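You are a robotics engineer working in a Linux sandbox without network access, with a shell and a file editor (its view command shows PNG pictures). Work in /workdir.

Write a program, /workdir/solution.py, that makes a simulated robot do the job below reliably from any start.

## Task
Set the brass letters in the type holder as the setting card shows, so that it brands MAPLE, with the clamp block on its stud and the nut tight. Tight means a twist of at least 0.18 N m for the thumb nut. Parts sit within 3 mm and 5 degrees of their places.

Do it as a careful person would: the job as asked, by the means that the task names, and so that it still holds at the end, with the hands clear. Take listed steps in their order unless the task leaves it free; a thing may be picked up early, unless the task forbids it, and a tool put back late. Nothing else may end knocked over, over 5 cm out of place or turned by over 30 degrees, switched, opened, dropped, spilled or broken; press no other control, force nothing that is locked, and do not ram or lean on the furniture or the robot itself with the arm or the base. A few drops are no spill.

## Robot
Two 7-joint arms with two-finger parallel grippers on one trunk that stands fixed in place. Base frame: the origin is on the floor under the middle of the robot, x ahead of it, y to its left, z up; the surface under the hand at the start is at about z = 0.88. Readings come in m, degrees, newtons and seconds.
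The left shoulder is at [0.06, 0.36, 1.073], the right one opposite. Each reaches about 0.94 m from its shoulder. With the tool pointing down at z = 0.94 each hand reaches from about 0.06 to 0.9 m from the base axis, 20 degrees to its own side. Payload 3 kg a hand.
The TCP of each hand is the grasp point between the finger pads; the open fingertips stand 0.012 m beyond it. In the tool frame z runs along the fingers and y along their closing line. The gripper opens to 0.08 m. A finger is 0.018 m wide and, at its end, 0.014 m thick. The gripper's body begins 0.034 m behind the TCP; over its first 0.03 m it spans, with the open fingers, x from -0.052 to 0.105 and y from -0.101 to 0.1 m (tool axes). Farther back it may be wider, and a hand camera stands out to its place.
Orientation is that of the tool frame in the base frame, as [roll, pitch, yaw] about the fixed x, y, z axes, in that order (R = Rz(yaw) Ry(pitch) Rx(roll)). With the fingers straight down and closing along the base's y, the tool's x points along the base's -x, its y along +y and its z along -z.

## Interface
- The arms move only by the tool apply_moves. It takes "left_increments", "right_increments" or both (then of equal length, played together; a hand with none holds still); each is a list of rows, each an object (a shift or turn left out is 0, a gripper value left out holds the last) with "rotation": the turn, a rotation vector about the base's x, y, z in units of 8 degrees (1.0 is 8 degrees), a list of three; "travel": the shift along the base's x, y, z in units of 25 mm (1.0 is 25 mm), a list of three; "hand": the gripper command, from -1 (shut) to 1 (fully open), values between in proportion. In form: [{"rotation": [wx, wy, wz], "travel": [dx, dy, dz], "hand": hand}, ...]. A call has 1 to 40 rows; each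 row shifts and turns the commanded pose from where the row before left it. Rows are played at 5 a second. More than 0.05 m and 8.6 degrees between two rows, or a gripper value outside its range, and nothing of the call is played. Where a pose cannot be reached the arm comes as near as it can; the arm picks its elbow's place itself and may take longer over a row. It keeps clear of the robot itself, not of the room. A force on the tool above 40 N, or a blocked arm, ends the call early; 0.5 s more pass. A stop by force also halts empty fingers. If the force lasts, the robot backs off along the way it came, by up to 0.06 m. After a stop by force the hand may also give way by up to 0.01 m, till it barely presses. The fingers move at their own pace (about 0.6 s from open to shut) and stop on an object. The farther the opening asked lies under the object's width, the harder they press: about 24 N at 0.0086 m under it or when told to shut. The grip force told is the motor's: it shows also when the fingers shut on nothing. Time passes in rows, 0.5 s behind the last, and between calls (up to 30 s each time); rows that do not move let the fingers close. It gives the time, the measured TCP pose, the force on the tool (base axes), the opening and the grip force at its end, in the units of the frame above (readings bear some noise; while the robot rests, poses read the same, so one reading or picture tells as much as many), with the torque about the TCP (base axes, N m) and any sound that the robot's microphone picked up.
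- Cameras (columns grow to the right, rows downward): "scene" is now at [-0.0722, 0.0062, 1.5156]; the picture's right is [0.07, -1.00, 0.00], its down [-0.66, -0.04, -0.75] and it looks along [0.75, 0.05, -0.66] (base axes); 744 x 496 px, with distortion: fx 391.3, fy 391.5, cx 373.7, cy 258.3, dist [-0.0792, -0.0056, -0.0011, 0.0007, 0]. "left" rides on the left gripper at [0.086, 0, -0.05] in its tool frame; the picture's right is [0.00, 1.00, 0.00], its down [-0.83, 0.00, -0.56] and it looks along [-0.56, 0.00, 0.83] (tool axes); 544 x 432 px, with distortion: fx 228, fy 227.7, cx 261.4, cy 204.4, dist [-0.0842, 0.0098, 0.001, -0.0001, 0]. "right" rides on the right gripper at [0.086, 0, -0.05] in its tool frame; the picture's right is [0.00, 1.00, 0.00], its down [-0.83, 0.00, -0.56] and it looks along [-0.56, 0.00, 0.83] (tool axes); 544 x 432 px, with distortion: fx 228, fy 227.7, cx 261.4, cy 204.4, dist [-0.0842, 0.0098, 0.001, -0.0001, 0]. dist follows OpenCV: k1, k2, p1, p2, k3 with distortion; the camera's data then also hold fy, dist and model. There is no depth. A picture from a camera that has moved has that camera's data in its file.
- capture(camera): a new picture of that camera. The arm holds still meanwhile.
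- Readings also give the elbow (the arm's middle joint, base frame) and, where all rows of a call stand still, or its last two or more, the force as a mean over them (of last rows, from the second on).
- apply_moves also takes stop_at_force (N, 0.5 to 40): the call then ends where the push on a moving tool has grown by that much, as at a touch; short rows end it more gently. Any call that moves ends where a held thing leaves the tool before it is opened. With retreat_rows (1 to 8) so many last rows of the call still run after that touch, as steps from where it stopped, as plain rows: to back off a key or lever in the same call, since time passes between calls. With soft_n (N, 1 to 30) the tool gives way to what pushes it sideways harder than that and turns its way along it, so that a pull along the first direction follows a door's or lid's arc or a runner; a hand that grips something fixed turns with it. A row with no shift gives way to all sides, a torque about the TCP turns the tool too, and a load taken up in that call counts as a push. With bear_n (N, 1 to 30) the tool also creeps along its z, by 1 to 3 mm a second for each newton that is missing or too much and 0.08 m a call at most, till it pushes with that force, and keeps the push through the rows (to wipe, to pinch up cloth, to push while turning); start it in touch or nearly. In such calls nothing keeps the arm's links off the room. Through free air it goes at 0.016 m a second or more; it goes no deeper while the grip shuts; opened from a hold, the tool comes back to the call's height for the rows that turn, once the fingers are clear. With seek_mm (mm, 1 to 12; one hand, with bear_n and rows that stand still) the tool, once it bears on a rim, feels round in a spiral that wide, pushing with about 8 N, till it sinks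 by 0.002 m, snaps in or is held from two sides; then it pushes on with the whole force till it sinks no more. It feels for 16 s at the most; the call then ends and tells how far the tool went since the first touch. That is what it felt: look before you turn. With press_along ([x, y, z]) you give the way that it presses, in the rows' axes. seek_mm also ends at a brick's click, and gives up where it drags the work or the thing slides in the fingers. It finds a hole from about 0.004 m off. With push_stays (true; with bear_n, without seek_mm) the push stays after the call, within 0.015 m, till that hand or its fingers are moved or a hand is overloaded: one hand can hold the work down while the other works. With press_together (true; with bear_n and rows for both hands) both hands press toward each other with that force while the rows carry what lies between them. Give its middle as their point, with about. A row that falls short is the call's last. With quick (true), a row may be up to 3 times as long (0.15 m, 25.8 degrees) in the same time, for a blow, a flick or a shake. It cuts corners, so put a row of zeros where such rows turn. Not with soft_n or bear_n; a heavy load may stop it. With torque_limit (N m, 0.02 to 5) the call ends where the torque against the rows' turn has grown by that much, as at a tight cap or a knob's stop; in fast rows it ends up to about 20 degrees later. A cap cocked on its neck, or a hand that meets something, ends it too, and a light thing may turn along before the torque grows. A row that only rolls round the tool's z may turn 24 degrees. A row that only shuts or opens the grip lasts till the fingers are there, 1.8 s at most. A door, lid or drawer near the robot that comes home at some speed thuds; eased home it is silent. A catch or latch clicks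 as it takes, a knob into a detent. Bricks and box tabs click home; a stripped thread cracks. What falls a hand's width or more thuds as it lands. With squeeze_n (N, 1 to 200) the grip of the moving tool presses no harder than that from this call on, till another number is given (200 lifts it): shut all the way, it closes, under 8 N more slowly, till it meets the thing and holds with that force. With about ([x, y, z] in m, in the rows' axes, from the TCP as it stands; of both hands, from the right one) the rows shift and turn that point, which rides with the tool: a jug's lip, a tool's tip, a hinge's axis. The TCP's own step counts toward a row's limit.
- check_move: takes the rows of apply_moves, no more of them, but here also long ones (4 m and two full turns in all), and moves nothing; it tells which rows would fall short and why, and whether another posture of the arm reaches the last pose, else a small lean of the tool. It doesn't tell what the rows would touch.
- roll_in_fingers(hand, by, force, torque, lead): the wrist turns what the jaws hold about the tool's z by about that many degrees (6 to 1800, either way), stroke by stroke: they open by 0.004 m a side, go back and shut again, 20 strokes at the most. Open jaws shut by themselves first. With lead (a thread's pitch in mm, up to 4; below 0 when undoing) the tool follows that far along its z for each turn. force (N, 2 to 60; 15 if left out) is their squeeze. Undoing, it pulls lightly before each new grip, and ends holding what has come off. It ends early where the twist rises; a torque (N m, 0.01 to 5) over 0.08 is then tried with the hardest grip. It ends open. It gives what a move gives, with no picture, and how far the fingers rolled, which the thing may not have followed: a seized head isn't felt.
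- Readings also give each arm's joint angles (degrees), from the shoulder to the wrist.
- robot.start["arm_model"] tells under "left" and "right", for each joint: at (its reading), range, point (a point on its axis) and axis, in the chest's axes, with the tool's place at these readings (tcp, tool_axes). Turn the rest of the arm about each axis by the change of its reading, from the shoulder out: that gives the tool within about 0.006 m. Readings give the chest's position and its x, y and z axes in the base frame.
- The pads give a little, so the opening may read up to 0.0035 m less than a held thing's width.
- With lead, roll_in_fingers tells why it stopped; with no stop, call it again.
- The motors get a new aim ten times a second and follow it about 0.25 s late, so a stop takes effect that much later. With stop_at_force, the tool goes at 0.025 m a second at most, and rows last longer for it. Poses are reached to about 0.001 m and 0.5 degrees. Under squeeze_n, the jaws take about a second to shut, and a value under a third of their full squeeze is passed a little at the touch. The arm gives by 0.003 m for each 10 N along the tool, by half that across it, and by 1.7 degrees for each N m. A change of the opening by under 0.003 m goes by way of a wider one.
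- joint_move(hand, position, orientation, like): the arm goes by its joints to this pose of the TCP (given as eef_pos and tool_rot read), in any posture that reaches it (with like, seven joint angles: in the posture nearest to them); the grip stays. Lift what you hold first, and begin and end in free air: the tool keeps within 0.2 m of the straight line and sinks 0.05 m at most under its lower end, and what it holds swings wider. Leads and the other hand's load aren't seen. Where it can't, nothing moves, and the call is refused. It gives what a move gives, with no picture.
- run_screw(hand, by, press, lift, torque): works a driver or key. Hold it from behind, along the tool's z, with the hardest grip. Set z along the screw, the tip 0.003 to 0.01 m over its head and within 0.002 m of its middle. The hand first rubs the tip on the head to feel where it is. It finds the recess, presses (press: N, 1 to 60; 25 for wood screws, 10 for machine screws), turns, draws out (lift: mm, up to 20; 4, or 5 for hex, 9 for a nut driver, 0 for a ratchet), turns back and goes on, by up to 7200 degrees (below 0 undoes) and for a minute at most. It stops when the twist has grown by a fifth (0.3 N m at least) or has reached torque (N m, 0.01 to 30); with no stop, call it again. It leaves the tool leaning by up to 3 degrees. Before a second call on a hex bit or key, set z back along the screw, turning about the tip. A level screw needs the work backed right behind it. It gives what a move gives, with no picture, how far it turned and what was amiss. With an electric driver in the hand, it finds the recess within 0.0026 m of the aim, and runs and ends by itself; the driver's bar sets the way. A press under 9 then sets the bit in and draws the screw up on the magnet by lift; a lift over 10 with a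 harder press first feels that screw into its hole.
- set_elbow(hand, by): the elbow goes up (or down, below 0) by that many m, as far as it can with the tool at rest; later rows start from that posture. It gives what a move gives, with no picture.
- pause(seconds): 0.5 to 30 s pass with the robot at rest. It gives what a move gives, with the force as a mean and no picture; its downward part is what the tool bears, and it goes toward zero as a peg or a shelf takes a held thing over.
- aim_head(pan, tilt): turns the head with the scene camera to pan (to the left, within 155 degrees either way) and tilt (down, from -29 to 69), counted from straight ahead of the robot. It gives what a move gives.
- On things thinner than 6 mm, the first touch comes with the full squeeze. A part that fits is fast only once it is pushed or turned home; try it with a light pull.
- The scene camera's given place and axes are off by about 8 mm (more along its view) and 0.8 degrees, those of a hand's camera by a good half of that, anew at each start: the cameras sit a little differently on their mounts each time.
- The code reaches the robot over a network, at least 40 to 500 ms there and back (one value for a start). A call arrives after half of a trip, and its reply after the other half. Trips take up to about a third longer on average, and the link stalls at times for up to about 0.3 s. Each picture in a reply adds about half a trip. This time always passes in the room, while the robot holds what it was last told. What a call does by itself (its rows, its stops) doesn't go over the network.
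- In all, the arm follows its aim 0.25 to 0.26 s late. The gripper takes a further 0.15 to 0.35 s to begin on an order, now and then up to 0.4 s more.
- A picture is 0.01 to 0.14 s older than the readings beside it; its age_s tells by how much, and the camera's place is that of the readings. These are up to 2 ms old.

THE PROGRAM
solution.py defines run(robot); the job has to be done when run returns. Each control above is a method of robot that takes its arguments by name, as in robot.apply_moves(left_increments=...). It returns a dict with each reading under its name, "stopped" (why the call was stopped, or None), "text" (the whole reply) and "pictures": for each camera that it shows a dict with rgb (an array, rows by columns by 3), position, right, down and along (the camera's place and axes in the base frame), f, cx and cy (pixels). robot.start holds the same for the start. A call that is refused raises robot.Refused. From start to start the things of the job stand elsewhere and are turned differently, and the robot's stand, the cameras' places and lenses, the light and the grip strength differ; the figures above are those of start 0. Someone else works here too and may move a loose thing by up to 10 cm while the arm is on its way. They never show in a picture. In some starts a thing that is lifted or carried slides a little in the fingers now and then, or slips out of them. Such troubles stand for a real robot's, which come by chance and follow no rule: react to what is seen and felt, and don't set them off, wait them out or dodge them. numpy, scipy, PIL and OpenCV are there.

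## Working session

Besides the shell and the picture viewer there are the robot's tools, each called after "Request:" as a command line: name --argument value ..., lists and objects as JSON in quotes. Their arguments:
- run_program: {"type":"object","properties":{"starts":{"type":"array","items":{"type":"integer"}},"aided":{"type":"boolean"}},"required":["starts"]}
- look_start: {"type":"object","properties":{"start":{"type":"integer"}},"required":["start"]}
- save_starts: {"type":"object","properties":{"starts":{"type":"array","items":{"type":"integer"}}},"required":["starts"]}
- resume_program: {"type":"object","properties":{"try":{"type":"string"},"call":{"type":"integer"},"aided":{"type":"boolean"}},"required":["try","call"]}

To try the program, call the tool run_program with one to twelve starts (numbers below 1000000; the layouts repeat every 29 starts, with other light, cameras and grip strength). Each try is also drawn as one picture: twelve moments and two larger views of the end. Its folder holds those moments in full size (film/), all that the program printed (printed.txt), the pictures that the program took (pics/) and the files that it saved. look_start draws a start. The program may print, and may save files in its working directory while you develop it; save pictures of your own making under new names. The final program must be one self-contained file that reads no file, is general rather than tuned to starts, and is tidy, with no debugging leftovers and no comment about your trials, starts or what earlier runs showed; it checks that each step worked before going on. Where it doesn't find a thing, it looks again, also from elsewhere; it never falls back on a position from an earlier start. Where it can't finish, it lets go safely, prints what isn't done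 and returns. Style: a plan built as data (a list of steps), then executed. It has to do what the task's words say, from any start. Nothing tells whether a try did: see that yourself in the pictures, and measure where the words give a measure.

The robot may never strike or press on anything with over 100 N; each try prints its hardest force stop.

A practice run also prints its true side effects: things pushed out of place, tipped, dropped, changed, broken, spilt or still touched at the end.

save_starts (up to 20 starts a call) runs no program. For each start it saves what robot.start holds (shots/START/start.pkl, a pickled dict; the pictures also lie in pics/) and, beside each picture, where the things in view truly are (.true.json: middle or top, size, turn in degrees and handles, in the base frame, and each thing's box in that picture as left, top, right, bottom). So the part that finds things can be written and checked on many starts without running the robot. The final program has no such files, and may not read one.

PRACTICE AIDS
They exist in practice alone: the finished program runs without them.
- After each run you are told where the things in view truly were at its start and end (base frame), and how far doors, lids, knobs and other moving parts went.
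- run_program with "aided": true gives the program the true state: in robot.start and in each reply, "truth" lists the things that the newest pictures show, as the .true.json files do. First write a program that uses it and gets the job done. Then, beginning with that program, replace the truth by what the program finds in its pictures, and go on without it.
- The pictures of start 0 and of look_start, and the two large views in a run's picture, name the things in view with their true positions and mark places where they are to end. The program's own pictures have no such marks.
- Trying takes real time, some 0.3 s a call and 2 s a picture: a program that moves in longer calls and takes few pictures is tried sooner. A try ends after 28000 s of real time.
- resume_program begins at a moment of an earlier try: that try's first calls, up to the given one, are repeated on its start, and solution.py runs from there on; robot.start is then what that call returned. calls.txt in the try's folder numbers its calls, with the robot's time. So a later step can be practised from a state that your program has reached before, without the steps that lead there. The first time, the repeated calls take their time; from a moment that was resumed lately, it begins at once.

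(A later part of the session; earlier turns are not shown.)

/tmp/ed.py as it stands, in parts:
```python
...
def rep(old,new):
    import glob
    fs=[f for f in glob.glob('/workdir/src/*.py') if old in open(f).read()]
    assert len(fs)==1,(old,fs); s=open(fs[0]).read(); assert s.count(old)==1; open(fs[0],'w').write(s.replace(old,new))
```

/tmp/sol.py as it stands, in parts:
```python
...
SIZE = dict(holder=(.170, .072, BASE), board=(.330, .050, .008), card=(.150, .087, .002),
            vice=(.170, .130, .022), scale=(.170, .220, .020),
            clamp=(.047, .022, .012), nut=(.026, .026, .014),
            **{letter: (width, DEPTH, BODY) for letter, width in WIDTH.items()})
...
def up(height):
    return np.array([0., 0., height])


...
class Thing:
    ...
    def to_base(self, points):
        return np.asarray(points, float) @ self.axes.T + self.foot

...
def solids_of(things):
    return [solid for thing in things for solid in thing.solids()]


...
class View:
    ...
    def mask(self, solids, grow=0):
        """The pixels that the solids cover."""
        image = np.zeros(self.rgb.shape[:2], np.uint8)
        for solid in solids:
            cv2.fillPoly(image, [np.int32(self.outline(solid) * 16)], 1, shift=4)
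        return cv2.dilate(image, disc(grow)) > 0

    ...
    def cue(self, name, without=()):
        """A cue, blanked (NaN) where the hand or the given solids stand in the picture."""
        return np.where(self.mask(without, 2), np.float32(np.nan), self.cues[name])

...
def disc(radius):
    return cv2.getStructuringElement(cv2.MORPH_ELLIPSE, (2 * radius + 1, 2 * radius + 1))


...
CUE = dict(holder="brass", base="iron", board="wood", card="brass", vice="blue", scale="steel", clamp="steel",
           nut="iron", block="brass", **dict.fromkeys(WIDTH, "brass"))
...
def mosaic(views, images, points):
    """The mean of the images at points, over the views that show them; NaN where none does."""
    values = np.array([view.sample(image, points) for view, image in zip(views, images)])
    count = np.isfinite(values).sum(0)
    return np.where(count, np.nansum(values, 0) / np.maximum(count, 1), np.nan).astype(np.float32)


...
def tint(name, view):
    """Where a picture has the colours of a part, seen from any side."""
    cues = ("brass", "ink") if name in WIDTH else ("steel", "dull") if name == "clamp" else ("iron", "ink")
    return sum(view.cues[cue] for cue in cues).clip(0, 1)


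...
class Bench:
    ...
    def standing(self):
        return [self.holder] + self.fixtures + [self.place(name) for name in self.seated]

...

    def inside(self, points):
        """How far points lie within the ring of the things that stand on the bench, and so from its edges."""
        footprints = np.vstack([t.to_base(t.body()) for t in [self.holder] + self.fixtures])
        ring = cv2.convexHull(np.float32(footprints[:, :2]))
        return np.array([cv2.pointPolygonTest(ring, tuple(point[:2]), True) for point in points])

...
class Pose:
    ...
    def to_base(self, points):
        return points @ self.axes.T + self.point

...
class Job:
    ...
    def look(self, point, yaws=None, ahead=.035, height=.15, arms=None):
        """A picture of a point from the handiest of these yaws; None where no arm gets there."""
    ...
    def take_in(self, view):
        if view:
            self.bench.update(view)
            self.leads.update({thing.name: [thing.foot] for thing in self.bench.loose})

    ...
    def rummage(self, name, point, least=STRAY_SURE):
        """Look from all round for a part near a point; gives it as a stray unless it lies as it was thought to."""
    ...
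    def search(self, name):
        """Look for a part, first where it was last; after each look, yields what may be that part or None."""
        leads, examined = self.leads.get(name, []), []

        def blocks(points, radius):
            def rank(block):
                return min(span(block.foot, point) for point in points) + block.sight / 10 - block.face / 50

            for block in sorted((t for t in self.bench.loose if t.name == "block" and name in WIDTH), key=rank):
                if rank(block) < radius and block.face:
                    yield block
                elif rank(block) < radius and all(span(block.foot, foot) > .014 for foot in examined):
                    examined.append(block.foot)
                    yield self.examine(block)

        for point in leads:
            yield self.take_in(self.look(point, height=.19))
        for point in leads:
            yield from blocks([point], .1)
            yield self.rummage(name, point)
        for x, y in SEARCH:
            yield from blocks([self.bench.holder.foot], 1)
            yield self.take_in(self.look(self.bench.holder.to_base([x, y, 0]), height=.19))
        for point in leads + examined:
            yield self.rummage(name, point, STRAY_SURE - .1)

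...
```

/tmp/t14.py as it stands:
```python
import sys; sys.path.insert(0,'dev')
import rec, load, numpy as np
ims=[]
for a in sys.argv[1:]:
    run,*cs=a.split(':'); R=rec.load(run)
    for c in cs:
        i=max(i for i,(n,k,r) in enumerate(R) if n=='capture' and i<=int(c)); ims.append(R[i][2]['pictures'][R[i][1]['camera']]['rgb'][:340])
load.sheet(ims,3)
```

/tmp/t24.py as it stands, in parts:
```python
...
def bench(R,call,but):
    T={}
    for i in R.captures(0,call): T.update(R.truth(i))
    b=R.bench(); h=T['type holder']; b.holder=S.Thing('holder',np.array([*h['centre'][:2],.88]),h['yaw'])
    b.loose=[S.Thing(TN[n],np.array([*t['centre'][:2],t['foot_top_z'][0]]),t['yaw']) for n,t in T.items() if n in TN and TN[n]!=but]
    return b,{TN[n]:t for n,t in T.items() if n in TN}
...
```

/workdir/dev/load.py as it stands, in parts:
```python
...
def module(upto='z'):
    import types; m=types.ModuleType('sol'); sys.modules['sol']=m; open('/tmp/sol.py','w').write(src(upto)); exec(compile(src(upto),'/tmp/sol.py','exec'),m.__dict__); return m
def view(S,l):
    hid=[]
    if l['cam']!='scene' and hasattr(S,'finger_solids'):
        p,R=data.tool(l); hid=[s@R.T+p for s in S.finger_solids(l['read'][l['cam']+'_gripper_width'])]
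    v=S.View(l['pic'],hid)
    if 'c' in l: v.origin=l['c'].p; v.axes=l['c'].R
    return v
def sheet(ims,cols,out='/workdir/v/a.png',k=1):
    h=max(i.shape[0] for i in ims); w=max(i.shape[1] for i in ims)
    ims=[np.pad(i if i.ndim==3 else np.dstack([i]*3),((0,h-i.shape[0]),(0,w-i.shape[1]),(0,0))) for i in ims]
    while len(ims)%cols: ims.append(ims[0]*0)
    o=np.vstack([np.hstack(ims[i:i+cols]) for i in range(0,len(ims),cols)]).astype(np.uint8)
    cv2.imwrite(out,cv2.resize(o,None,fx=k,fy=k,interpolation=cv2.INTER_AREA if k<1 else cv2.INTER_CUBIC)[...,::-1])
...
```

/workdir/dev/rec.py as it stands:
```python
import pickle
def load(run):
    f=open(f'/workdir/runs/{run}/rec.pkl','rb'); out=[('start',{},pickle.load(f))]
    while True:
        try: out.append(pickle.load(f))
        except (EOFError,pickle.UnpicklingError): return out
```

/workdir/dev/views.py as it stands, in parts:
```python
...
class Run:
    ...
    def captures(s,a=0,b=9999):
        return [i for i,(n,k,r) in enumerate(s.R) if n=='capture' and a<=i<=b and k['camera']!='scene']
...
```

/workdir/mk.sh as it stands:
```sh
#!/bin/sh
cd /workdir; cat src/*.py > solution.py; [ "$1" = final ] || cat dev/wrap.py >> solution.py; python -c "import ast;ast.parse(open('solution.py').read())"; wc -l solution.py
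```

```bash
cd /workdir; cat src/e_hand.py src/f_grasp.py
```

```text
# ---------------------------------------------------------------- the hand and the arm

HAND = [(-.023, .023, -.103, .103, -.064, -.032), (-.033, .033, -.103, .103, -.100, -.060),
        (-.055, -.020, -.023, .023, -.100, -.046), (.067, .108, -.024, .024, -.090, -.039),
        (.020, .080, -.020, .020, -.110, -.070), (-.052, .052, -.052, .052, -.200, -.100)]
LENS = np.array([.086, 0, -.05])    # the hand's camera in the tool's frame
PAD, TIP = .0035, .012              # the middle of the pads and the fingertips, along the tool's z
WIDE, SQUEEZE = .08, 40
GIVE = .00015                       # of the arm, for each newton
UPPER_ARM, FOREARM = .327, .393
FLANGE, OFFSET = .207, .088         # the wrist lies so far behind the TCP, and so far off the tool's axis
CROOK = np.radians(12)              # of the forearm, against the line from the elbow to the wrist
SWINGS = np.radians([-30, -10, 10, 30, 50])[:, None]        # of the elbow, outward from straight up
HIGH = .2                           # over everything that stands at the front of the bench
AT_REST = [-25, -44, -12, 142, -9, 81, -33]                 # the joints of a parked arm with its elbow up


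def finger_boxes(opening):
    return [(-half, half, *sorted((side * opening / 2, side * (opening / 2 + thick))), z0, z1)
            for side in (-1, 1) for half, thick, z0, z1 in
            ((.009, .0145, -.005, .012), (.010, .020, -.015, -.005), (.011, .027, -.034, -.015))]


def finger_solids(opening):
    """What of the hand shows in its own camera, in the tool's frame."""
    palm = (-.020, .021, -.100, .100, -.050, -.034)
    return [corners(box) for box in finger_boxes(opening) + [palm]]


def skin(box, step):
    """Points all over the faces of a box."""
    low, high = np.array(box[0::2]), np.array(box[1::2])
    grid = np.array(list(product(*(np.linspace(a, b, 2 + int((b - a) / step)) for a, b in zip(low, high)))))
    return grid[(np.isclose(grid, low) | np.isclose(grid, high)).any(1)]


@lru_cache(None)
def hand_skin(opening, fingers=True):
    return np.vstack([skin(box, .012) for box in HAND] + [skin(box, .005) for box in finger_boxes(opening) * fingers])


@lru_cache(None)
def underside(radius):
    """Points on the lower half of a ball."""
    return radius * np.array([heading(angle) * heading(dip)[0] - up(heading(dip)[1])
                              for angle in range(0, 360, 30) for dip in (15, 45, 75)])


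@dataclass
class Pose:
    """A pose of the tool with a level closing line.  At yaw 0 the fingers close along the base's y
    and the camera is on the robot's side; a tilt about the closing line lifts the camera."""
    point: np.ndarray
    yaw: float
    tilt: float = 0.

    @property
    def axes(self):
        (c, s, _), (ct, st, _) = heading(self.yaw), heading(self.tilt)
        return np.array([[-c * ct, -s, -c * st], [-s * ct, c, -s * st], [st, 0, -ct]])

    def to_base(self, points):
        return points @ self.axes.T + self.point

    def to_own(self, points):
        return (points - self.point) @ self.axes

    def moved(self, shift):
        return replace(self, point=self.point + shift)

    def at_least(self, z):
        return self.moved(up(max(0., z - self.point[2])))

    def toward(self, other, share):
        return Pose(*(a + (b - a) * share for a, b in
                      ((self.point, other.point), (self.yaw, other.yaw), (self.tilt, other.tilt))))

    def carried(self, start, end):
        """This pose as it goes along with a thing that moves from one place to another."""
        return Pose(end.to_base(start.to_own(self.point)), self.yaw + wrap(end.yaw - start.yaw), self.tilt)


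def viewpoint(point, yaw, ahead, height, tilt):
    """The pose that puts the hand's camera so high over the bench and that far short of a point,
    or farther where the tilt makes it look ahead."""
    ahead -= height * np.tan(np.radians(tilt))
    pose = Pose(np.r_[point[:2], TABLE + height] - ahead * heading(yaw), yaw, tilt)
    return pose.moved(-pose.axes @ LENS)


def between(start, end, step, angle):
    """Even steps from one pose to another, the last pose included."""
    count = max(1, np.linalg.norm(end.point - start.point) / step,
                np.hypot(end.yaw - start.yaw, end.tilt - start.tilt) / angle)
    return [start.toward(end, share) for share in np.linspace(0, 1, int(np.ceil(count)) + 1)[1:]]


class Arm:
    """One arm.  `pose` is where its next move counts from, `origin` where its last one began, and `load`
    the grasp of what it holds."""

    def __init__(self, robot, side):
        self.robot, self.side, self.sign = robot, side, 1 if side == "left" else -1
        self.reply = robot.start
        self.shoulder = np.add(robot.start["chest position"], robot.start["arm_model"][side]["point"][1])
        view = View(robot.start["pictures"][side])
        self.lever = (view.origin - self.reading("eef_pos")) @ view.axes
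        self.camera_error, self.other = np.zeros(6), None
        self.opening, self.load, self.parked, self.knocks = WIDE, None, False, 0
        self.take_measured()
        self.origin = self.pose.point

    def reading(self, name):
        return np.array(self.reply[f"{self.side}_{name}"], float)

    @property
    def width(self):
        return float(self.reading("gripper_width"))

    def measured(self):
        point = self.reading("eef_pos")
        axes = Rotation.from_euler("xyz", self.reading("tool_rot"), degrees=True).as_matrix()
        wound = bearing(point - self.shoulder) + self.sign * self.reading("joint angles")[6]
        yaw = wound + wrap(bearing(axes[:, 1]) - 90 - wound)
        return Pose(point, yaw, np.degrees(np.arctan2(axes[2, 0], -axes[2, 2]))), axes

    def take_measured(self):
        """After a stop the robot counts on from where it is."""
        self.pose, self.axes = self.measured()

    # What the arm can reach.

    def wound(self, pose, period=360):
        """The same pose, with its yaw counted as near to the middle of the wrist's turn as the period allows."""
        middle = bearing(pose.point - self.shoulder) - self.sign * 45
        return replace(pose, yaw=middle + wrap(pose.yaw - middle, period))

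    def strain(self, pose):
        """0 for an easy pose, 1 at the edge of the arm's reach or of the shoulder's or the wrist's turn."""
        along, outward = pose.axes[:, 2], bearing(pose.point - self.shoulder)
        wrist = pose.point - FLANGE * along + OFFSET * unit(np.cross(heading(outward + 90), along)) - self.shoulder
        distance, across = np.linalg.norm(wrist), -self.sign * bearing(wrist)
        winding = abs(wrap(pose.yaw - outward + self.sign * 45))
        return max(0., (distance - .63) / .08, (.34 - distance) / .1, (across - 40) / 22, (winding - 125) / 32)

    def wrist_rise(self, pose, relief):
        """How far the wrist, its housing and the forearm have to rise to be clear, however the elbow is held."""
        along = pose.axes[:, 2]
        wrists = flanges = np.tile(pose.point - FLANGE * along, SWINGS.shape)
        for _ in range(3):
            reach = np.linalg.norm(wrists - self.shoulder, axis=1, keepdims=True)
            ahead = (wrists - self.shoulder) / reach
            left = unit(np.cross(up(1), ahead))
            elbows = np.cos(SWINGS) * np.cross(ahead, left) + self.sign * np.sin(SWINGS) * left
            cosines = (reach ** 2 + FOREARM ** 2 - UPPER_ARM ** 2) / (2 * FOREARM * reach)
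            slopes = CROOK + np.arccos(np.minimum(1, cosines))
            forearms = np.cos(slopes) * ahead - np.sin(slopes) * elbows
            hinges = unit(np.cross(forearms, along))
            wrists = flanges + OFFSET * np.cross(hinges, along)
        centres = np.vstack([flanges, wrists, wrists + .09 * hinges, wrists + .06 * hinges - .12 * forearms])
        return relief.rise((centres[:, None] + underside(.06)).reshape(-1, 3), .008)

    def rise(self, pose, relief, shape):
        """How far a pose has to rise for the hand, with that shape, and the arm to pass."""
        return max(relief.rise(pose.to_base(shape), .008) + .01, self.wrist_rise(pose, relief))

    def rows(self, poses, step, angle):
        rows, last, axes = [], self.pose, self.axes
        for goal in poses:
            for pose in between(last, goal, step, angle):
                turn = Rotation.from_matrix(pose.axes @ axes.T).as_rotvec(degrees=True)
                rows.append(dict(travel=((pose.point - last.point) / .025).tolist(), rotation=(turn / 8).tolist()))
                last, axes = pose, pose.axes
        return rows

    def reaches(self, poses):
        self.other.park()
        try:
            reply = self.robot.check_move(**{self.side + "_increments": self.rows(poses, .2, 45)})
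        except self.robot.Refused:
            return False
        return "fall short" not in reply["text"]

    # Moves.

    def play(self, rows, **options):
        """Play rows; tells why the robot stopped, if it did."""
        for first in range(0, len(rows), 40):
            self.reply = self.robot.apply_moves(**{self.side + "_increments": rows[first:first + 40]}, **options)
            text = self.reply["text"]
            troubles = [line for line in text.splitlines() if "out of reach" in line or "leant on" in line]
            if self.reply["stopped"] or troubles:
                self.take_measured()
                self.knocks += "passed its limit" in text or "was blocked" in text
                return self.reply["stopped"] or troubles[0]
        return None

    def attempt(self, poses, step, opening=None, **options):
        rows = self.rows(poses, step, 7.5) + [{}, {}]
        if opening is not None:
            self.opening, rows[0]["hand"] = opening, opening / WIDE * 2 - 1
        self.parked, self.origin = False, self.pose.point
        stopped = self.play(rows, **options)
        if not stopped:
            error = self.reading("eef_pos") - poses[-1].point
            self.pose = poses[-1].moved(error / 2)          # about half of such an error stays from move to move
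            self.axes = self.pose.axes
            if np.linalg.norm(error) > .012:
                self.take_measured()
                stopped = "it did not get where it was sent"
        if self.load and not self.load.fits(self.width):
            raise Mishap(f"the {self.load.thing.name} has left the fingers")
        return stopped

    def go(self, *poses, step=.03, opening=None):
        stopped = self.attempt(poses, step, opening)
        if stopped:
            raise (Unreached if "out of reach" in stopped else Mishap)(f"the {self.side} arm stopped: {stopped}")

    def feel(self, pose, force, step=.002):
        """Move slowly to a pose or to the first touch; tells how far from the pose that came."""
        touched = self.attempt([pose], step, stop_at_force=force)
        return float(np.linalg.norm(self.reading("eef_pos") - pose.point)) if touched else 0.

    def press(self, force, radius):
        """Press down; with a radius, feel round that far for the opening that the held part belongs in."""
        self.play([{}] * 8, bear_n=force, **dict(seek_mm=radius) if radius else {})
        self.take_measured()

    def ease(self):
        """Give way to what presses on the tool."""
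        for _ in range(4):
            force = self.reading("contact_force")
            if np.linalg.norm(force) < 2.5:
                break
            self.go(self.pose.moved(force * GIVE))

    def twist(self, angle, torque):
        """Turn the hand clockwise about the upright, or till it meets that torque; tells whether it did."""
        stopped = self.attempt([replace(self.pose, yaw=self.pose.yaw - angle)], .01, torque_limit=torque)
        if stopped and "torque" not in stopped:
            raise Mishap(f"the turning stopped: {stopped}")
        return bool(stopped)

    def centre(self, point):
        """Take out what the joints' friction leaves of a sideways error."""
        for _ in range(3):
            error = (point - self.reading("eef_pos")) * [1, 1, 0]
            if np.linalg.norm(error) < .0004:
                break
            self.go(self.pose.moved(.8 * error))

    def lift(self, height, step=.01):
        self.go(self.pose.moved(up(height)), step=step)

    def set_fingers(self, opening):
        self.opening = opening
        self.play([dict(hand=opening / WIDE * 2 - 1), {}, {}], squeeze_n=SQUEEZE)

    def shape(self, load=None, opening=None):
        """Points all over the hand and what it holds, in the tool's frame."""
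        load = load or self.load
        if load:
            return np.vstack([hand_skin(round(load.width, 3)), load.skin()])
        return hand_skin(round(max(self.opening, opening or 0), 3))

    def route(self, goal, aside, relief, shape, step):
        """The way to a pose that swings so far aside and goes no higher than the things on it call for."""
        line = goal.point - self.pose.point
        bends = [self.pose.moved(.15 * line + aside), goal.moved(aside - .15 * line)] * bool(aside.any())
        keys = [self.pose, *bends, goal]
        poses = [self.pose] + [pose for a, b in zip(keys, keys[1:]) for pose in between(a, b, .45 * step, 3.6)]
        needed = np.array([pose.point[2] + max(0., self.rise(pose, relief, shape)) for pose in poses])
        if self.parked:
            needed = np.maximum(needed, [TABLE + min(HIGH, span(pose.point, goal.point)) for pose in poses])
        apart = abs(np.arange(len(poses)) - np.arange(len(poses))[:, None])
        heights = (needed - .45 * step * np.maximum(apart - 2, 0)).max(1)
        poses = [pose.at_least(z) for pose, z in zip(poses, heights)]
        return poses[:-1:2] + [poses[-1], goal]

    def travel(self, goal, bench, opening=None, insist=True):
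        """Go to a pose by an easy way; a part is carried over the clear bench top rather than over things.
        Where no way is found to be within reach, the arm sets out only if it insists."""
        self.other.park()
        relief, shape, step = bench.relief(), self.shape(opening=opening), .02 if self.load else .03

        def cost(poses):
            points = np.array([pose.point for pose in [self.pose] + poses])
            weights = 1 + 3 * bench.hazard(points[1:], relief) * bool(self.load)
            strain = max(map(self.strain, poses))
            return np.linalg.norm(np.diff(points, axis=0), axis=1) @ weights + max(0., strain - .8)

        asides = [np.zeros(3)] + [size * heading(angle) for size in (.06, .13) for angle in range(0, 360, 45)]
        routes = [self.route(goal, asides[0], relief, shape, step)]
        if self.load or max(map(self.strain, routes[0])) > .8:
            routes += [self.route(goal, aside, relief, shape, step) for aside in asides[1:]]
        routes.sort(key=cost)
        way = next((poses for poses in routes[:5]
                    if self.reaches(poses[:-2:len(poses) // 12 + 1] + poses[-2:])), None)
        if not way and not insist:
            raise Unreached(f"the {self.side} arm finds no way")
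        first, *rest = way or routes[0]
        if first.point[2] > self.pose.point[2] + .001:
            self.go(first, step=.015)
        self.go(*rest, step=step * 1.3, opening=opening)

    def park(self):
        """Go to the side, and there bring the elbow up again if it has strayed."""
        if not self.parked:
            rest = Pose(np.array([.30, self.sign * .58, TABLE + .29]), 0.)
            with suppress(Unreached):                       # a stretched arm does not get quite so high
                self.go(self.pose.at_least(TABLE + HIGH))
            self.go(self.pose.toward(rest, .15).at_least(TABLE + HIGH), rest)
            self.parked = True
            if abs(self.reading("joint angles") - AT_REST).max() > 45:
                self.reply = self.robot.joint_move(hand=self.side, position=rest.point.tolist(),
                                                   orientation=[180, 0, 180], like=AT_REST)
                self.take_measured()

    def unwind(self):
        """Start afresh from the side if the shoulder has wound itself up."""
        if abs(self.reading("joint angles")[:3]).max() > 90:
            self.park()

    def snap(self, show_load=False):
        """A picture from the hand, with the camera's place put right."""
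        picture = self.robot.capture(camera=self.side)["pictures"][self.side]
        pose, _ = self.measured()
        hidden = finger_solids(self.width) + ([self.load.skin()] if self.load and not show_load else [])
        view = View(picture, [pose.to_base(solid) for solid in hidden])
        view.origin = pose.point + view.axes @ self.lever
        view.correct(self.camera_error)
        return view


# ---------------------------------------------------------------- choosing grasps and places

HOVER = .045                        # over a grasp, from where the camera sees the part; more if a tilt lowers it
RUN_IN = .007                       # a letter is let into the channel so far short of its place
STROKE = 100                        # the nut is turned so far at a time, which keeps the fingers off the letters
FLIPS = {2: ((-25, 55), (-26, 46), (-15, 57)), 0: ((50, -28), (45, -27))}   # tilts to take and to set down a block


@dataclass(eq=False)
class Grasp:
    thing: Thing
    pose: Pose
    width: float
    opening: float
    cost: float = 0.

    def skin(self):
        """Points all over the part, in the tool's frame."""
        x, y, z = self.thing.size
        return self.pose.to_own(self.thing.to_base(skin((-x / 2, x / 2, -y / 2, y / 2, 0, z), .006)))

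    def fits(self, width):
        return abs(width - self.width) < (.003 if self.thing.name in HOME else .007)

    def centred(self, point):
        """The grasp as it is with the tool at that point: the fingers draw the part to their middle."""
        pose = replace(self.pose, point=point)
        closing = pose.axes[:, 1]
        thing = replace(self.thing, foot=self.thing.foot + closing * ((point - self.pose.point) @ closing))
        return replace(self, pose=pose, thing=thing)

    def room(self, relief):
        """The clearance of the open hand on its way down, and of the fingers as they shut."""
        return float(min(relief.clearance(self.pose.to_base(hand_skin(round(opening, 3))))
                         for opening in (self.opening, self.width + .003)))


@dataclass
class Move:
    """An arm, its grasp of a part, and the tool's pose where the part is put."""
    arm: Arm
    grasp: Grasp
    place: Pose
    cost: float
    result: Thing = None            # the part as it then lies on the bench; None if it goes in the holder


def grasp_of(thing, turn, tilt=0., shift=0., spare=.012, higher=0.):
    """The grasp at a turn from the part's yaw, shifted along the part's x (its y if turned across).
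    Fingers that come askew turn the part square as they shut."""
    across, askew = (0, 0) if thing.name == "nut" else (round(turn / 90) % 2, abs(wrap(turn, 90)))
    bite = .011 if thing.name in WIDTH else .006 if thing.name == "clamp" else .015
    tips = higher + max(.003, thing.size[2] - bite)
    pose = Pose(thing.to_base([0, shift, 0] if across else [shift, 0, 0]), thing.yaw + turn, tilt)
    pose = pose.moved(-PAD * pose.axes[:, 2] * [1, 1, 0])
    pose = pose.moved(up(tips + .012 * heading(tilt)[0] + .009 * abs(heading(tilt)[1])))
    width, length = thing.size[1 - across], thing.size[across]
    opening = np.dot([width, length], heading(askew)[:2]) + spare
    return Grasp(thing, pose, width, opening, 150 * higher + abs(tilt) / 40 + askew / 8 + (spare < .01) * .6)


def seating_grasps(thing):
    """The grasps from which a part can go straight into the holder."""
    if thing.name == "nut":
        ways = product(range(0, 360, 30), [0])
    elif thing.name == "clamp":
        ways = product((0, 180), (.002, .007, -.004))
    else:
        clear = max(0., .010 - thing.size[0] / 2)       # of the letter before it in the row
        ways = product((0, 180), (clear, clear + .003))
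    return [replace(grasp, cost=grasp.cost + 50 * abs(shift)) for turn, shift in ways for spare in (.012, .006)
            for grasp in [grasp_of(thing, turn, 0, shift, spare)]]


def shifting_grasps(thing):
    """The grasps from which a part can be put elsewhere as it is.  Askew at its ends, a long one would jam."""
    highers = dict(clamp=[0], stray=np.arange(0, min(thing.size[2] - .005, .0125), .002)).get(thing.name, (0, .0035))
    return [replace(grasp, cost=grasp.cost + 100 * abs(shift) + 2 * (thing.name == "stray" and turn % 180 > 0))
            for turn, tilt, shift, spare, higher in
            product(range(0, 360, 18), (0, -15, 15, -27, 27, 40), (0, -.005, .005), (.012, .006), highers)
            if not shift or thing.name != "nut" and turn % 90 == 0
            for grasp in [grasp_of(thing, turn, tilt, shift, spare, higher)] if grasp.width < .035 or turn % 90 == 0]


def flipping_grasps(block):
    """The grasps of a block near its face, each with the tilt at which it is then set down on end."""
    shift = min(block.size[0] / 2 - .0065, .003 if block.name == "stray" else 1)
    return [(replace(grasp, cost=grasp.cost + (80 - abs(end - start)) / 6 + higher * 100), end)
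            for quarter, tilts in FLIPS.items() for start, end in tilts
            for spare, higher in product((.012, .006), (0, .002))
            for grasp in [grasp_of(block, 90 * quarter, start, shift, spare, higher)]]


def alike(a, b, distance, angle):
    """Whether two poses of the tool are about the same."""
    return span(a.point, b.point) < distance and max(abs(wrap(a.yaw - b.yaw, 180)), abs(a.tilt - b.tilt)) < angle


def seating_strain(arm, pose, relief):
    """The arm's strain at a pose over the holder; more than 1 where the hand's body has no room there."""
    return arm.strain(pose) if relief.clearance(pose.to_base(hand_skin(0, False))) >= .003 else 1.5


class Planner:
    """Chooses among the ways to move a part: the clearest and easiest one that an arm reaches."""

    def __init__(self, bench, arms):
        self.bench, self.arms = bench, arms
        self.failed = []            # the poses at which taking a part or putting it down came to nothing
        self.spent = []             # the poses at which parts were put down
        self.beyond = {arm: [] for arm in arms}         # the grasps of moves that proved to be out of reach

    def takes(self, grasps, relief):
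        """Each arm with each of the grasps that is clear and within its reach, the best first."""
        options = []
        for grasp in grasps:
            room = grasp.room(relief)
            tried = sum(alike(grasp.pose, old, .008, 20) for old in self.failed)
            for arm in self.arms if room else ():
                pose = arm.wound(grasp.pose)
                strain = arm.strain(pose)
                if strain < 1 and arm.wrist_rise(pose, relief) < 0:
                    cost = (grasp.cost + .3 * MARGINS.index(room) ** 2 + 2 * strain ** 2 + 8 * tried + arm.parked
                            + sum(alike(pose, old, .008, 20) for old in self.beyond[arm]) / 4)
                    options.append((arm, replace(grasp, pose=pose, cost=cost), grasp))
        return sorted(options, key=lambda option: option[1].cost)

    def reached(self, moves):
        """Those among the best moves that the robot finds within reach."""
        for move in sorted(moves, key=lambda m: m.cost)[:16]:
            pick, place = move.grasp.pose, move.place
            if move.arm.reaches([pick.moved(up(.08)), pick, pick.moved(up(.06)), place.moved(up(.06)), place]):
                yield move
            else:
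                self.beyond[move.arm].append(pick)

    def seatings(self, thing, relief):
        """The moves of a part straight to its place in the holder."""
        for arm, grasp, _ in self.takes(seating_grasps(thing), relief):
            place = arm.wound(grasp.pose.carried(thing, self.bench.place(thing.name)))
            if thing.name == "nut":
                place = self.stroke_start(arm, place.point)
            if seating_strain(arm, place, relief) < 1:
                swing = abs(place.yaw - grasp.pose.yaw) / 300
                yield Move(arm, grasp, place, grasp.cost + 2 * arm.strain(place) ** 2 + swing)

    def stroke_start(self, arm, point):
        """The pose from which the arm turns the nut best, with the fingers across the channel half way."""
        middle = arm.wound(Pose(point, self.bench.holder.yaw), 180)
        return replace(middle, yaw=middle.yaw + STROKE / 2)

    def setting_down(self, arm, grasp, tilt, relief):
        """The best moves that put a grasped part on a free spot, from where it can be taken well."""
        points, rooms = self.bench.free_spots(relief)
        thing, flipped = grasp.thing, abs(tilt - grasp.pose.tilt) > 45
        body = Pose(np.zeros(3), 0, tilt).to_base(grasp.skin())
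        tips = Pose(np.zeros(3), 0, tilt).to_base(hand_skin(0))[:, 2].min() - .003
        lowest = min(body[:, 2].min(), tips if thing.name == "stray" else np.inf)
        tool = Pose(-np.r_[body.mean(0)[:2], lowest], 0, tilt)
        result = Thing(thing.name, np.zeros(3), thing.yaw - grasp.pose.yaw, thing.size, face=thing.face)
        if flipped:
            result = Thing(thing.name, np.zeros(3), 0, (thing.size[2], thing.size[1], BODY + RELIEF))
            thens = [[grasp_of(result, turn), grasp_of(result, turn + 90)] for turn in (0, 180)]
        elif thing.name == "block":
            thens = [[g] for g, _ in flipping_grasps(result)[::4]]
        else:
            thens = [[grasp_of(result, turn)] for turn in (0, 180)]

        def clear(pose, opening, yaw):
            cloud = replace(result, yaw=yaw).to_base(pose.to_base(hand_skin(round(opening, 3))))
            return relief.rise(points[:, None] + cloud[cloud[:, 2] < .13], .005) < -.0012

        def onward(other, grasp, frame):
            """The strain of taking the part up from there with that grasp, and of seating it."""
            pose = Pose(frame.to_base(grasp.pose.point), frame.yaw + grasp.pose.yaw, grasp.pose.tilt)
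            return max(other.strain(pose), at_holder[other, grasp]) + .3 * (other is not arm)

        at_holder = {(other, then[0]): 0 if result.name not in HOME else seating_strain(
            other, then[0].pose.carried(result, self.bench.place(thing.name)), relief)
            for other in self.arms for then in thens}
        moves = []
        for yaw in range(0, 360, 20):
            usable = clear(tool, grasp.opening, yaw)
            if not usable.any():
                continue
            ready = [np.all([clear(g.pose, g.opening, yaw) for g in then], 0) for then in thens]
            for index in np.flatnonzero(usable):
                frame = replace(result, foot=points[index], yaw=yaw)
                place = arm.wound(Pose(frame.to_base(tool.point), yaw, tilt))
                if arm.strain(place) >= 1:
                    continue
                after = min([onward(other, then[0], frame)
                             for then, free in zip(thens, ready) if free[index] for other in self.arms] + [1.5])
                needed = np.hypot(*result.size[:2]) / 2 + .02
                cost = (grasp.cost + 2 * arm.strain(place) ** 2 + 3 * after ** 2
                        + 200 * max(0., needed - rooms[index])
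                        + 3 * span(frame.foot, thing.foot) + abs(place.yaw - grasp.pose.yaw) / 300
                        + 3 * sum(alike(place, old, .025, 30) for old in self.spent)
                        + 8 * sum(alike(place, old, .05, 30) for old in self.failed))
                if rooms[index] > needed - .015:
                    moves.append(Move(arm, grasp, place, cost, replace(frame, yaw=wrap(yaw + result.yaw))))
        best = []
        for move in sorted(moves, key=lambda m: m.cost):
            if len(best) < 4 and not any(alike(move.place, b.place, .03, 30) for b in best):
                best += [move] * bool(arm.wrist_rise(move.place, relief) < 0)
        return best

    def settings_down(self, tilts, relief):
        """Good moves to free spots from grasps, each given with the tilt at which it is set down."""
        moves, kinds = [], set()
        for arm, grasp, given in self.takes(tilts, relief):
            kind = arm.side, round(grasp.pose.yaw), np.sign(grasp.pose.tilt)
            if kind not in kinds and len(kinds) < 8 and sum(m.cost < grasp.cost + 1 for m in moves) < 4:
                kinds.add(kind)
                moves += self.setting_down(arm, grasp, tilts[given], relief)
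        return moves

    def furthering(self, thing, relief):
        """The best move that seats a part or stands a block on end, or None."""
        if thing.name in HOME:
            moves = self.seatings(thing, relief)
        else:
            moves = self.settings_down(dict(flipping_grasps(thing)), relief) if thing.face else []
        return next(self.reached(moves), None)

    def shifting(self, thing, relief):
        """The best move of a part to a free spot, if possible to one from which the work goes on; or None."""
        first = None
        for move in self.reached(self.settings_down({g: g.pose.tilt for g in shifting_grasps(thing)}, relief)):
            if not (thing.name in HOME or thing.face) or self.furthering(move.result, relief):
                return move
            first = first or move
        return first
```

```bash
cd /workdir; grep -n "> locate\|> rummage\|< rummage\|!\|< locate" runs/037_start419/trace.txt | awk -F: '{print $2}' | awk '$1>=270' | head -40; python /tmp/t14.py 037_start419:294:312:318:325:345:352
```

```text
272  459 > locate nut
272  459 < locate nut[0.5994, -0.1563, 0.88] -9.1 s0.72/0.13
284  479 ! bring_over the nut has left the fingers
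287  484 > locate nut
294  490 > rummage nut [0.6061, -0.0843, 0.9708]
306  506 > rummage nut [0.5987, -0.1569, 0.9342]
367  666 > rummage nut [0.6061, -0.0843, 0.9708] 0.5800
379  688 > rummage nut [0.5987, -0.1569, 0.9342] 0.5800
393  739 ! locate the nut is not to be found
396  774 > locate nut
403  782 > rummage nut [0.6061, -0.0843, 0.9708]
415  801 > rummage nut [0.5987, -0.1569, 0.9342]
481  984 > rummage nut [0.6061, -0.0843, 0.9708] 0.5800
493 1008 > rummage nut [0.5987, -0.1569, 0.9342] 0.5800
507 1060 ! locate the nut is not to be found
510 1086 > locate nut
517 1093 > rummage nut [0.6061, -0.0843, 0.9708]
529 1113 > rummage nut [0.5987, -0.1569, 0.9342]
595 1297 > rummage nut [0.6061, -0.0843, 0.9708] 0.5800
607 1320 > rummage nut [0.5987, -0.1569, 0.9342] 0.5800
621 1372 ! locate the nut is not to be found
624 1402 > locate nut
631 1410 > rummage nut [0.6061, -0.0843, 0.9708]
643 1430 > rummage nut [0.5987, -0.1569, 0.9342]
709 1611 > rummage nut [0.6061, -0.0843, 0.9708] 0.5800
721 1635 > rummage nut [0.5987, -0.1569, 0.9342] 0.5800
735 1677 ! locate the nut is not to be found
738 1700 > locate nut
745 1707 > rummage nut [0.6061, -0.0843, 0.9708]
757 1727 > rummage nut [0.5987, -0.1569, 0.9342]
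823 1900 > rummage nut [0.6061, -0.0843, 0.9708] 0.5800
835 1921 > rummage nut [0.5987, -0.1569, 0.9342] 0.5800
849 1955 ! locate the nut is not to be found
852 1972 > locate nut
859 1980 > rummage nut [0.6061, -0.0843, 0.9708]
871 1999 > rummage nut [0.5987, -0.1569, 0.9342]
937 2148 > rummage nut [0.6061, -0.0843, 0.9708] 0.5800
949 2169 > rummage nut [0.5987, -0.1569, 0.9342] 0.5800
963 2206 ! locate the nut is not to be found
966 2225 > locate nut
```

View /workdir/v/a.png

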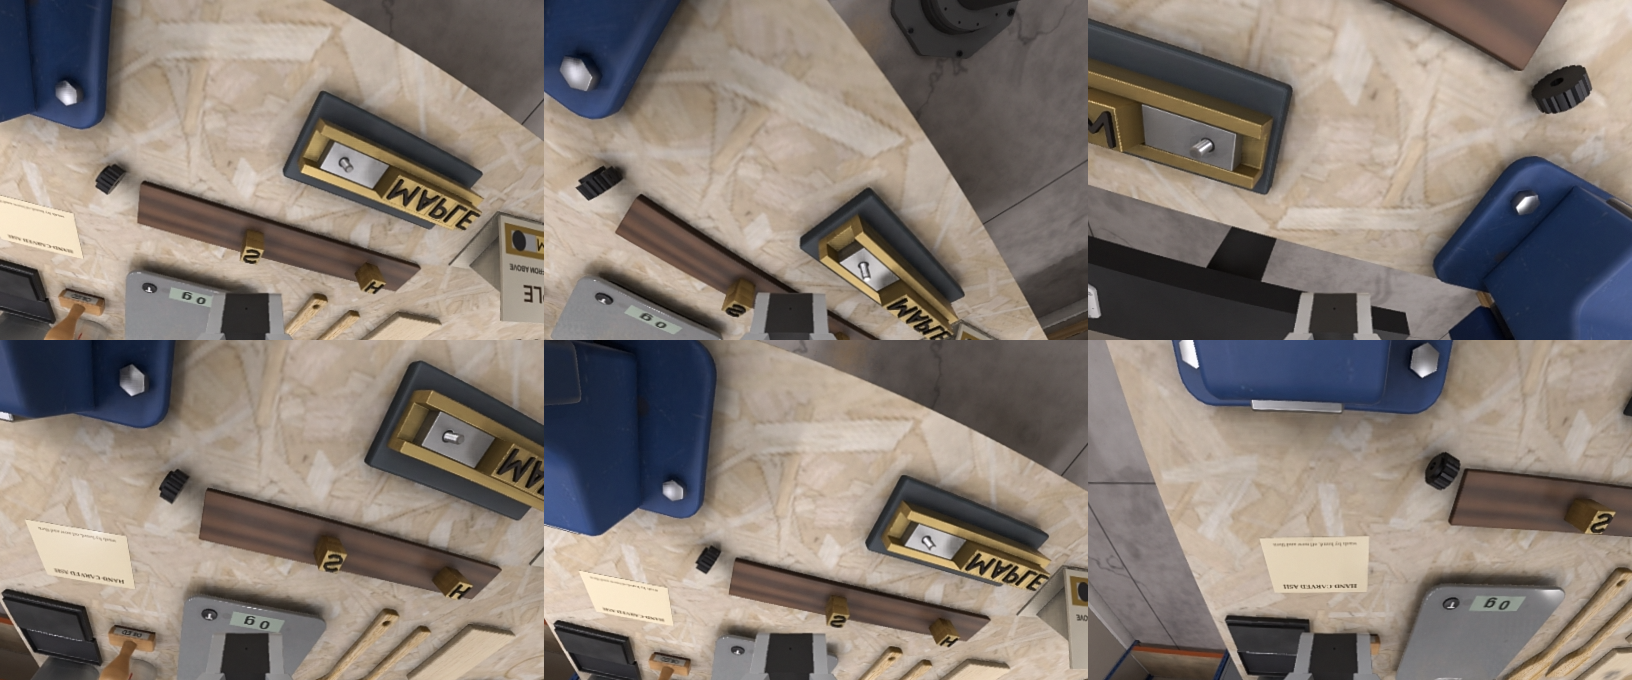

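```bash
cd /workdir; cat /tmp/ed.py; cat > /tmp/t50.py <<'E'
import sys; sys.path.insert(0,'dev')
import load, views, numpy as np, cv2, time
S=load.module()
def traces(self, name, vs, mode):
    points = self.ground + S.up(min(S.SIZE[name]) / 2+.003)
    known = S.solids_of(t for t in self.standing() + self.loose if t.name not in ("board","block"))
    ims=[view.cue(S.CUE[name], known) for view in vs] if mode==0 else [np.where(v.mask(known,2),np.float32(np.nan),S.tint(name,v)) for v in vs]
    level = np.nan_to_num(S.mosaic(vs, ims, points))
    score = cv2.GaussianBlur(level, (0,0), 2.5) - cv2.GaussianBlur(level, (0,0), 10)
    peaks = (score == cv2.dilate(score, S.disc(10))) & (score > .1)
    o=np.argsort(-score[peaks])
    return points[peaks][o], score[peaks][o], level
R=views.Run(S,'037_start419'); b=R.bench(); b.seated=list('ELPAM')+['clamp']
cs=R.captures(319,366); vs=[R.view(c) for c in cs]; print(len(vs))
ims=[]
for name in ('nut','clamp','A'):
  for mode in (0,1):
    t=time.time(); p,s,l=traces(b,name,vs,mode); print(name,mode,round(time.time()-t,1),[(np.round(q[:2],3).tolist(),round(float(x),2)) for q,x in zip(p[:5],s)]); ims.append(l*255)
load.sheet(ims,2)
E
python /tmp/t50.py
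```

```text
def sub(f,a,b):
    p='/workdir/src/'+f; s=open(p).read(); assert s.count(a)==1,(f,s.count(a),a[:60]); open(p,'w').write(s.replace(a,b))
def cut(f,a,z,b):
    """replace from marker a up to (not including) marker z"""
    p='/workdir/src/'+f; s=open(p).read(); assert s.count(a)==1,(f,s.count(a),a[:60]); i=s.index(a); j=s.index(z,i+len(a)) if z else len(s); open(p,'w').write(s[:i]+b+s[j:])
def rep(old,new):
    import glob
    fs=[f for f in glob.glob('/workdir/src/*.py') if old in open(f).read()]
    assert len(fs)==1,(old,fs); s=open(fs[0]).read(); assert s.count(old)==1; open(fs[0],'w').write(s.replace(old,new))
12
nut 0 3.6 [([0.699, -0.254], 0.54), ([0.895, -0.373], 0.46), ([0.897, -0.43], 0.36), ([0.559, -0.262], 0.16), ([0.507, 0.37], 0.14)]
nut 1 0.2 [([0.695, -0.254], 0.7), ([0.889, -0.365], 0.47), ([0.809, -0.112], 0.36), ([0.809, -0.16], 0.35), ([0.809, -0.196], 0.35)]
clamp 0 0.2 [([0.817, -0.214], 0.24), ([0.817, -0.138], 0.23), ([0.565, 0.292], 0.2), ([0.725, -0.334], 0.2), ([0.819, -0.098], 0.19)]
clamp 1 0.2 [([0.811, -0.218], 0.6), ([0.905, -0.306], 0.59), ([0.809, -0.088], 0.58), ([0.513, -0.186], 0.58), ([0.785, 0.214], 0.58)]
A 0 0.2 [([0.717, -0.114], 0.67), ([0.719, 0.03], 0.65), ([0.787, 0.008], 0.42), ([0.807, 0.076], 0.36), ([0.837, 0.078], 0.19)]
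A 1 0.2 [([0.695, -0.254], 0.69), ([0.719, -0.114], 0.58), ([0.721, 0.03], 0.55), ([0.889, -0.361], 0.43), ([0.787, 0.008], 0.42)]
```

View /workdir/v/a.png

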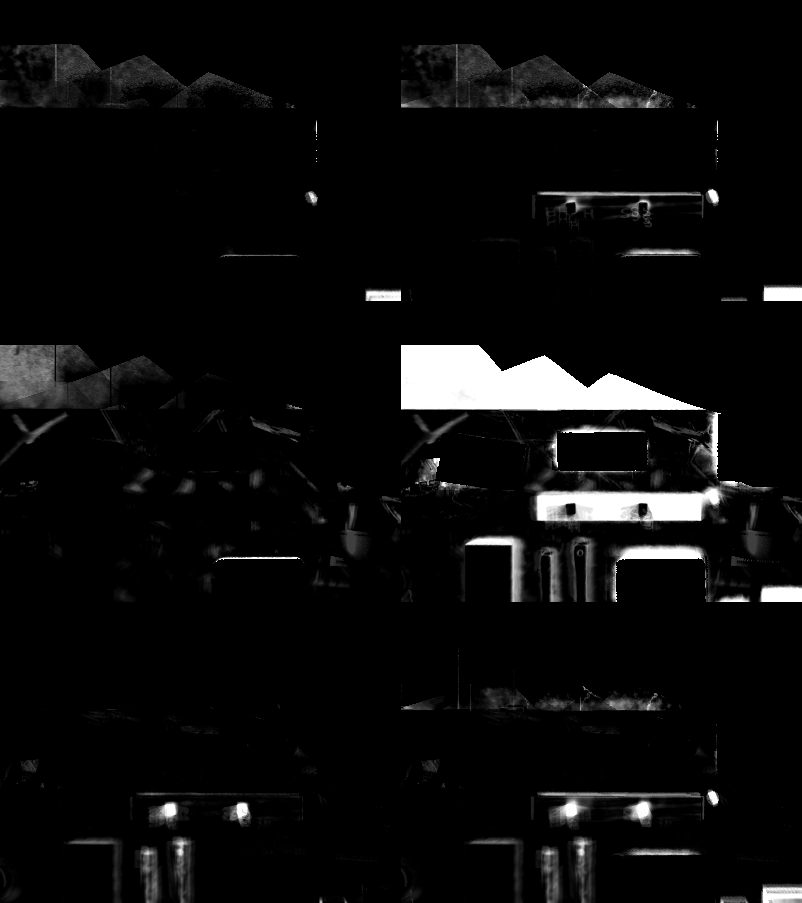

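```bash
cd /workdir; cat > /tmp/e60.py <<'E'
import sys; sys.path.insert(0,'/tmp')
from ed import *
rep('''    def inside(self, points):
''','''    def traces(self, name, views):
        """Where the views agree on a small patch of a part's colour that nothing accounts for, the plainest first."""
        known = solids_of(t for t in self.standing() + self.loose if t.name not in ("board", "block"))
        images = [view.cue(CUE[name], known) for view in views]
        level = np.nan_to_num(mosaic(views, images, self.ground + up(.012)))
        score = cv2.GaussianBlur(level, (0, 0), 2.5) - cv2.GaussianBlur(level, (0, 0), 10)
        peaks = (score == cv2.dilate(score, disc(15))) & (score > .25)
        return list(self.ground[peaks][np.argsort(-score[peaks])])

    def inside(self, points):
''')
rep('''        leads, examined = self.leads.get(name, []), []
''','''        leads, examined, views = self.leads.get(name, []), [], []
''')
rep('''            yield self.take_in(self.look(self.bench.holder.to_base([x, y, 0]), height=.19))
''','''            view = self.look(self.bench.holder.to_base([x, y, 0]), height=.19)
            views += [view] * bool(view)
            yield self.take_in(view)
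        for point in self.bench.traces(name, views)[:3] if views else ():
            yield self.rummage(name, point)
''')
E
python /tmp/e60.py; ./mk.sh; cat > /tmp/t51.py <<'E'
import sys; sys.path.insert(0,'dev')
import load, views, numpy as np, cv2, time
S=load.module()
R=views.Run(S,'037_start419'); b=R.bench(); b.seated=list('ELPAM')+['clamp']
for lo,hi in ((319,366),(428,480),(542,594)):
    vs=[R.view(c) for c in R.captures(lo,hi)]; print(len(vs), np.round(b.traces('nut',vs),3).tolist())
E
python /tmp/t51.py
```

```text
2094 solution.py
12 [[0.699, -0.254, 0.88], [0.891, -0.371, 0.88]]
13 [[0.347, -0.288, 0.88], [0.405, -0.222, 0.88], [0.893, -0.371, 0.88], [0.443, -0.258, 0.88], [0.695, -0.258, 0.88], [0.445, -0.2, 0.88], [0.445, -0.126, 0.88], [0.371, -0.134, 0.88], [0.405, -0.026, 0.88], [0.305, -0.126, 0.88], [0.339, -0.036, 0.88], [0.445, -0.028, 0.88]]
13 [[0.347, -0.29, 0.88], [0.405, -0.222, 0.88], [0.893, -0.371, 0.88], [0.441, -0.26, 0.88], [0.695, -0.258, 0.88], [0.445, -0.198, 0.88], [0.369, -0.134, 0.88], [0.399, -0.026, 0.88], [0.443, -0.12, 0.88], [0.443, -0.018, 0.88], [0.309, -0.126, 0.88]]
```

Request:
run_program --starts '[419]' --aided true

```text
start 419: the program ran to its end; ended at 788 s after 433 calls; force stops 0; side effects: none; picture: runs/038_start419/film.png
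truly, at the start (base frame, m): letter e type middle [0.718, -0.01, 0.901], turned -62.0 degrees; letter l type middle [0.702, -0.078, 0.901], turned -179.0 degrees; letter p type middle [0.656, -0.152, 0.893], turned -173.0 degrees; letter a type middle [0.683, -0.227, 0.893], turned -89.0 degrees; letter m type middle [0.67, -0.009, 0.893], turned -89.0 degrees; clamp block middle [0.554, -0.203, 0.886], turned 91.0 degrees; thumb nut middle [0.599, -0.156, 0.887], turned -79.0 degrees; vice jaw middle [0.539, -0.35, 0.95], slid to 0.0 (shut 0.0, open 0.08); vice screw bar middle [0.465, -0.35, 0.926], turned to 0.0 degrees (shut 0.0, open 200.0); setting card middle [0.628, 0.208, 0.922], turned -81.0 degrees; letter s type middle [0.72, -0.113, 0.901], turned -88.0 degrees; type holder middle [0.605, -0.03, 0.903], turned -90.0 degrees; letter h type middle [0.72, 0.031, 0.901], turned -92.0 degrees; type board middle [0.72, -0.065, 0.884], turned -90.0 degrees; bare ash butter board middle [0.865, 0.195, 0.886], turned 0.0 degrees; pasteboard care card middle [0.805, -0.35, 0.88], turned -86.0 degrees
truly, at the end (base frame, m): letter e type middle [0.605, 0.035, 0.915], turned -91.0 degrees; letter l type middle [0.605, 0.019, 0.915], turned -91.0 degrees; letter p type middle [0.605, 0.003, 0.915], turned -91.0 degrees; letter a type middle [0.605, -0.015, 0.915], turned -91.0 degrees; letter m type middle [0.604, -0.037, 0.915], turned -91.0 degrees; clamp block middle [0.604, -0.074, 0.908], turned -91.0 degrees; thumb nut middle [0.603, -0.083, 0.921], turned -96.0 degrees; vice screw bar middle [0.465, -0.35, 0.926], turned to 0.0 degrees (shut 0.0, open 200.0); vice jaw middle [0.539, -0.35, 0.95], slid to 0.0 (shut 0.0, open 0.08)
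truly, parts that move: vice jaw slides from 0 (shut) to 80 (open) mm: 0 at the start, 0 to 0 on the way, 0 at the end; vice screw bar turns from 0 (shut) to 200 (open) degrees: 0 at the start, 0 to 0 on the way, 0 at the end; bench scale tare button slides from 0 (shut) to 2 (open) mm: -0 at the start, -0 to -0 on the way, -0 at the end; abrasives drawer slides from 0 (shut) to 330 (open) mm: 0 at the start, 0 to 0 on the way, 0 at the end; wax drawer slides from 0 (shut) to 330 (open) mm: 0 at the start, 0 to 0 on the way, 0 at the end
Done.
nut yaw 27 77 !7 !3 !-1 !-3 !-4 !-5
last seen E[0,0,0] L[1,0,0] P[1,0,0] A[0,1,0] M[1,0,0] clamp[1,1,0] nut[1,0,0]
calls 433 clock 788 cpu 80
```

```bash
cd /workdir; ls runs | tail -3; grep -n "traces" src/*.py; cat > /tmp/e61.py <<'E'
import sys; sys.path.insert(0,'/tmp')
from ed import *
rep('''        return list(self.ground[peaks][np.argsort(-score[peaks])])
''','''        points = self.ground[peaks][np.argsort(-score[peaks])]
        return list(points[self.inside(points) > -.06])
''')
E
python /tmp/e61.py; python /tmp/t51.py; cat >> /tmp/t51.py <<'E'
print(b.inside(np.array([[.699,-.254,0],[.891,-.371,0],[.445,-.2,0],[.445,-.028,0],[.52,-.03,0],[.52,.1,0],[.75,.3,0]])).round(3))
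print(b.traces('clamp',vs), b.traces('A',vs))
E
python /tmp/t51.py | tail -2
```

```text
037_start418
037_start419
038_start419
src/d_bench.py:179:    def traces(self, name, views):
src/g_job.py:183:        for point in self.bench.traces(name, views)[:3] if views else ():
12 [[0.699, -0.254, 0.88], [0.891, -0.371, 0.88]]
13 [[0.893, -0.371, 0.88], [0.695, -0.258, 0.88]]
13 [[0.893, -0.371, 0.88], [0.695, -0.258, 0.88]]
[ 0.146 -0.047 -0.091 -0.105 -0.03  -0.04  -0.069]
[array([ 0.5131, -0.2865,  0.88  ]), array([ 0.8171, -0.0845,  0.88  ])] [array([0.7191, 0.0295, 0.88  ]), array([ 0.7191, -0.1125,  0.88  ]), array([0.7891, 0.0095, 0.88  ]), array([0.8071, 0.0795, 0.88  ])]
```

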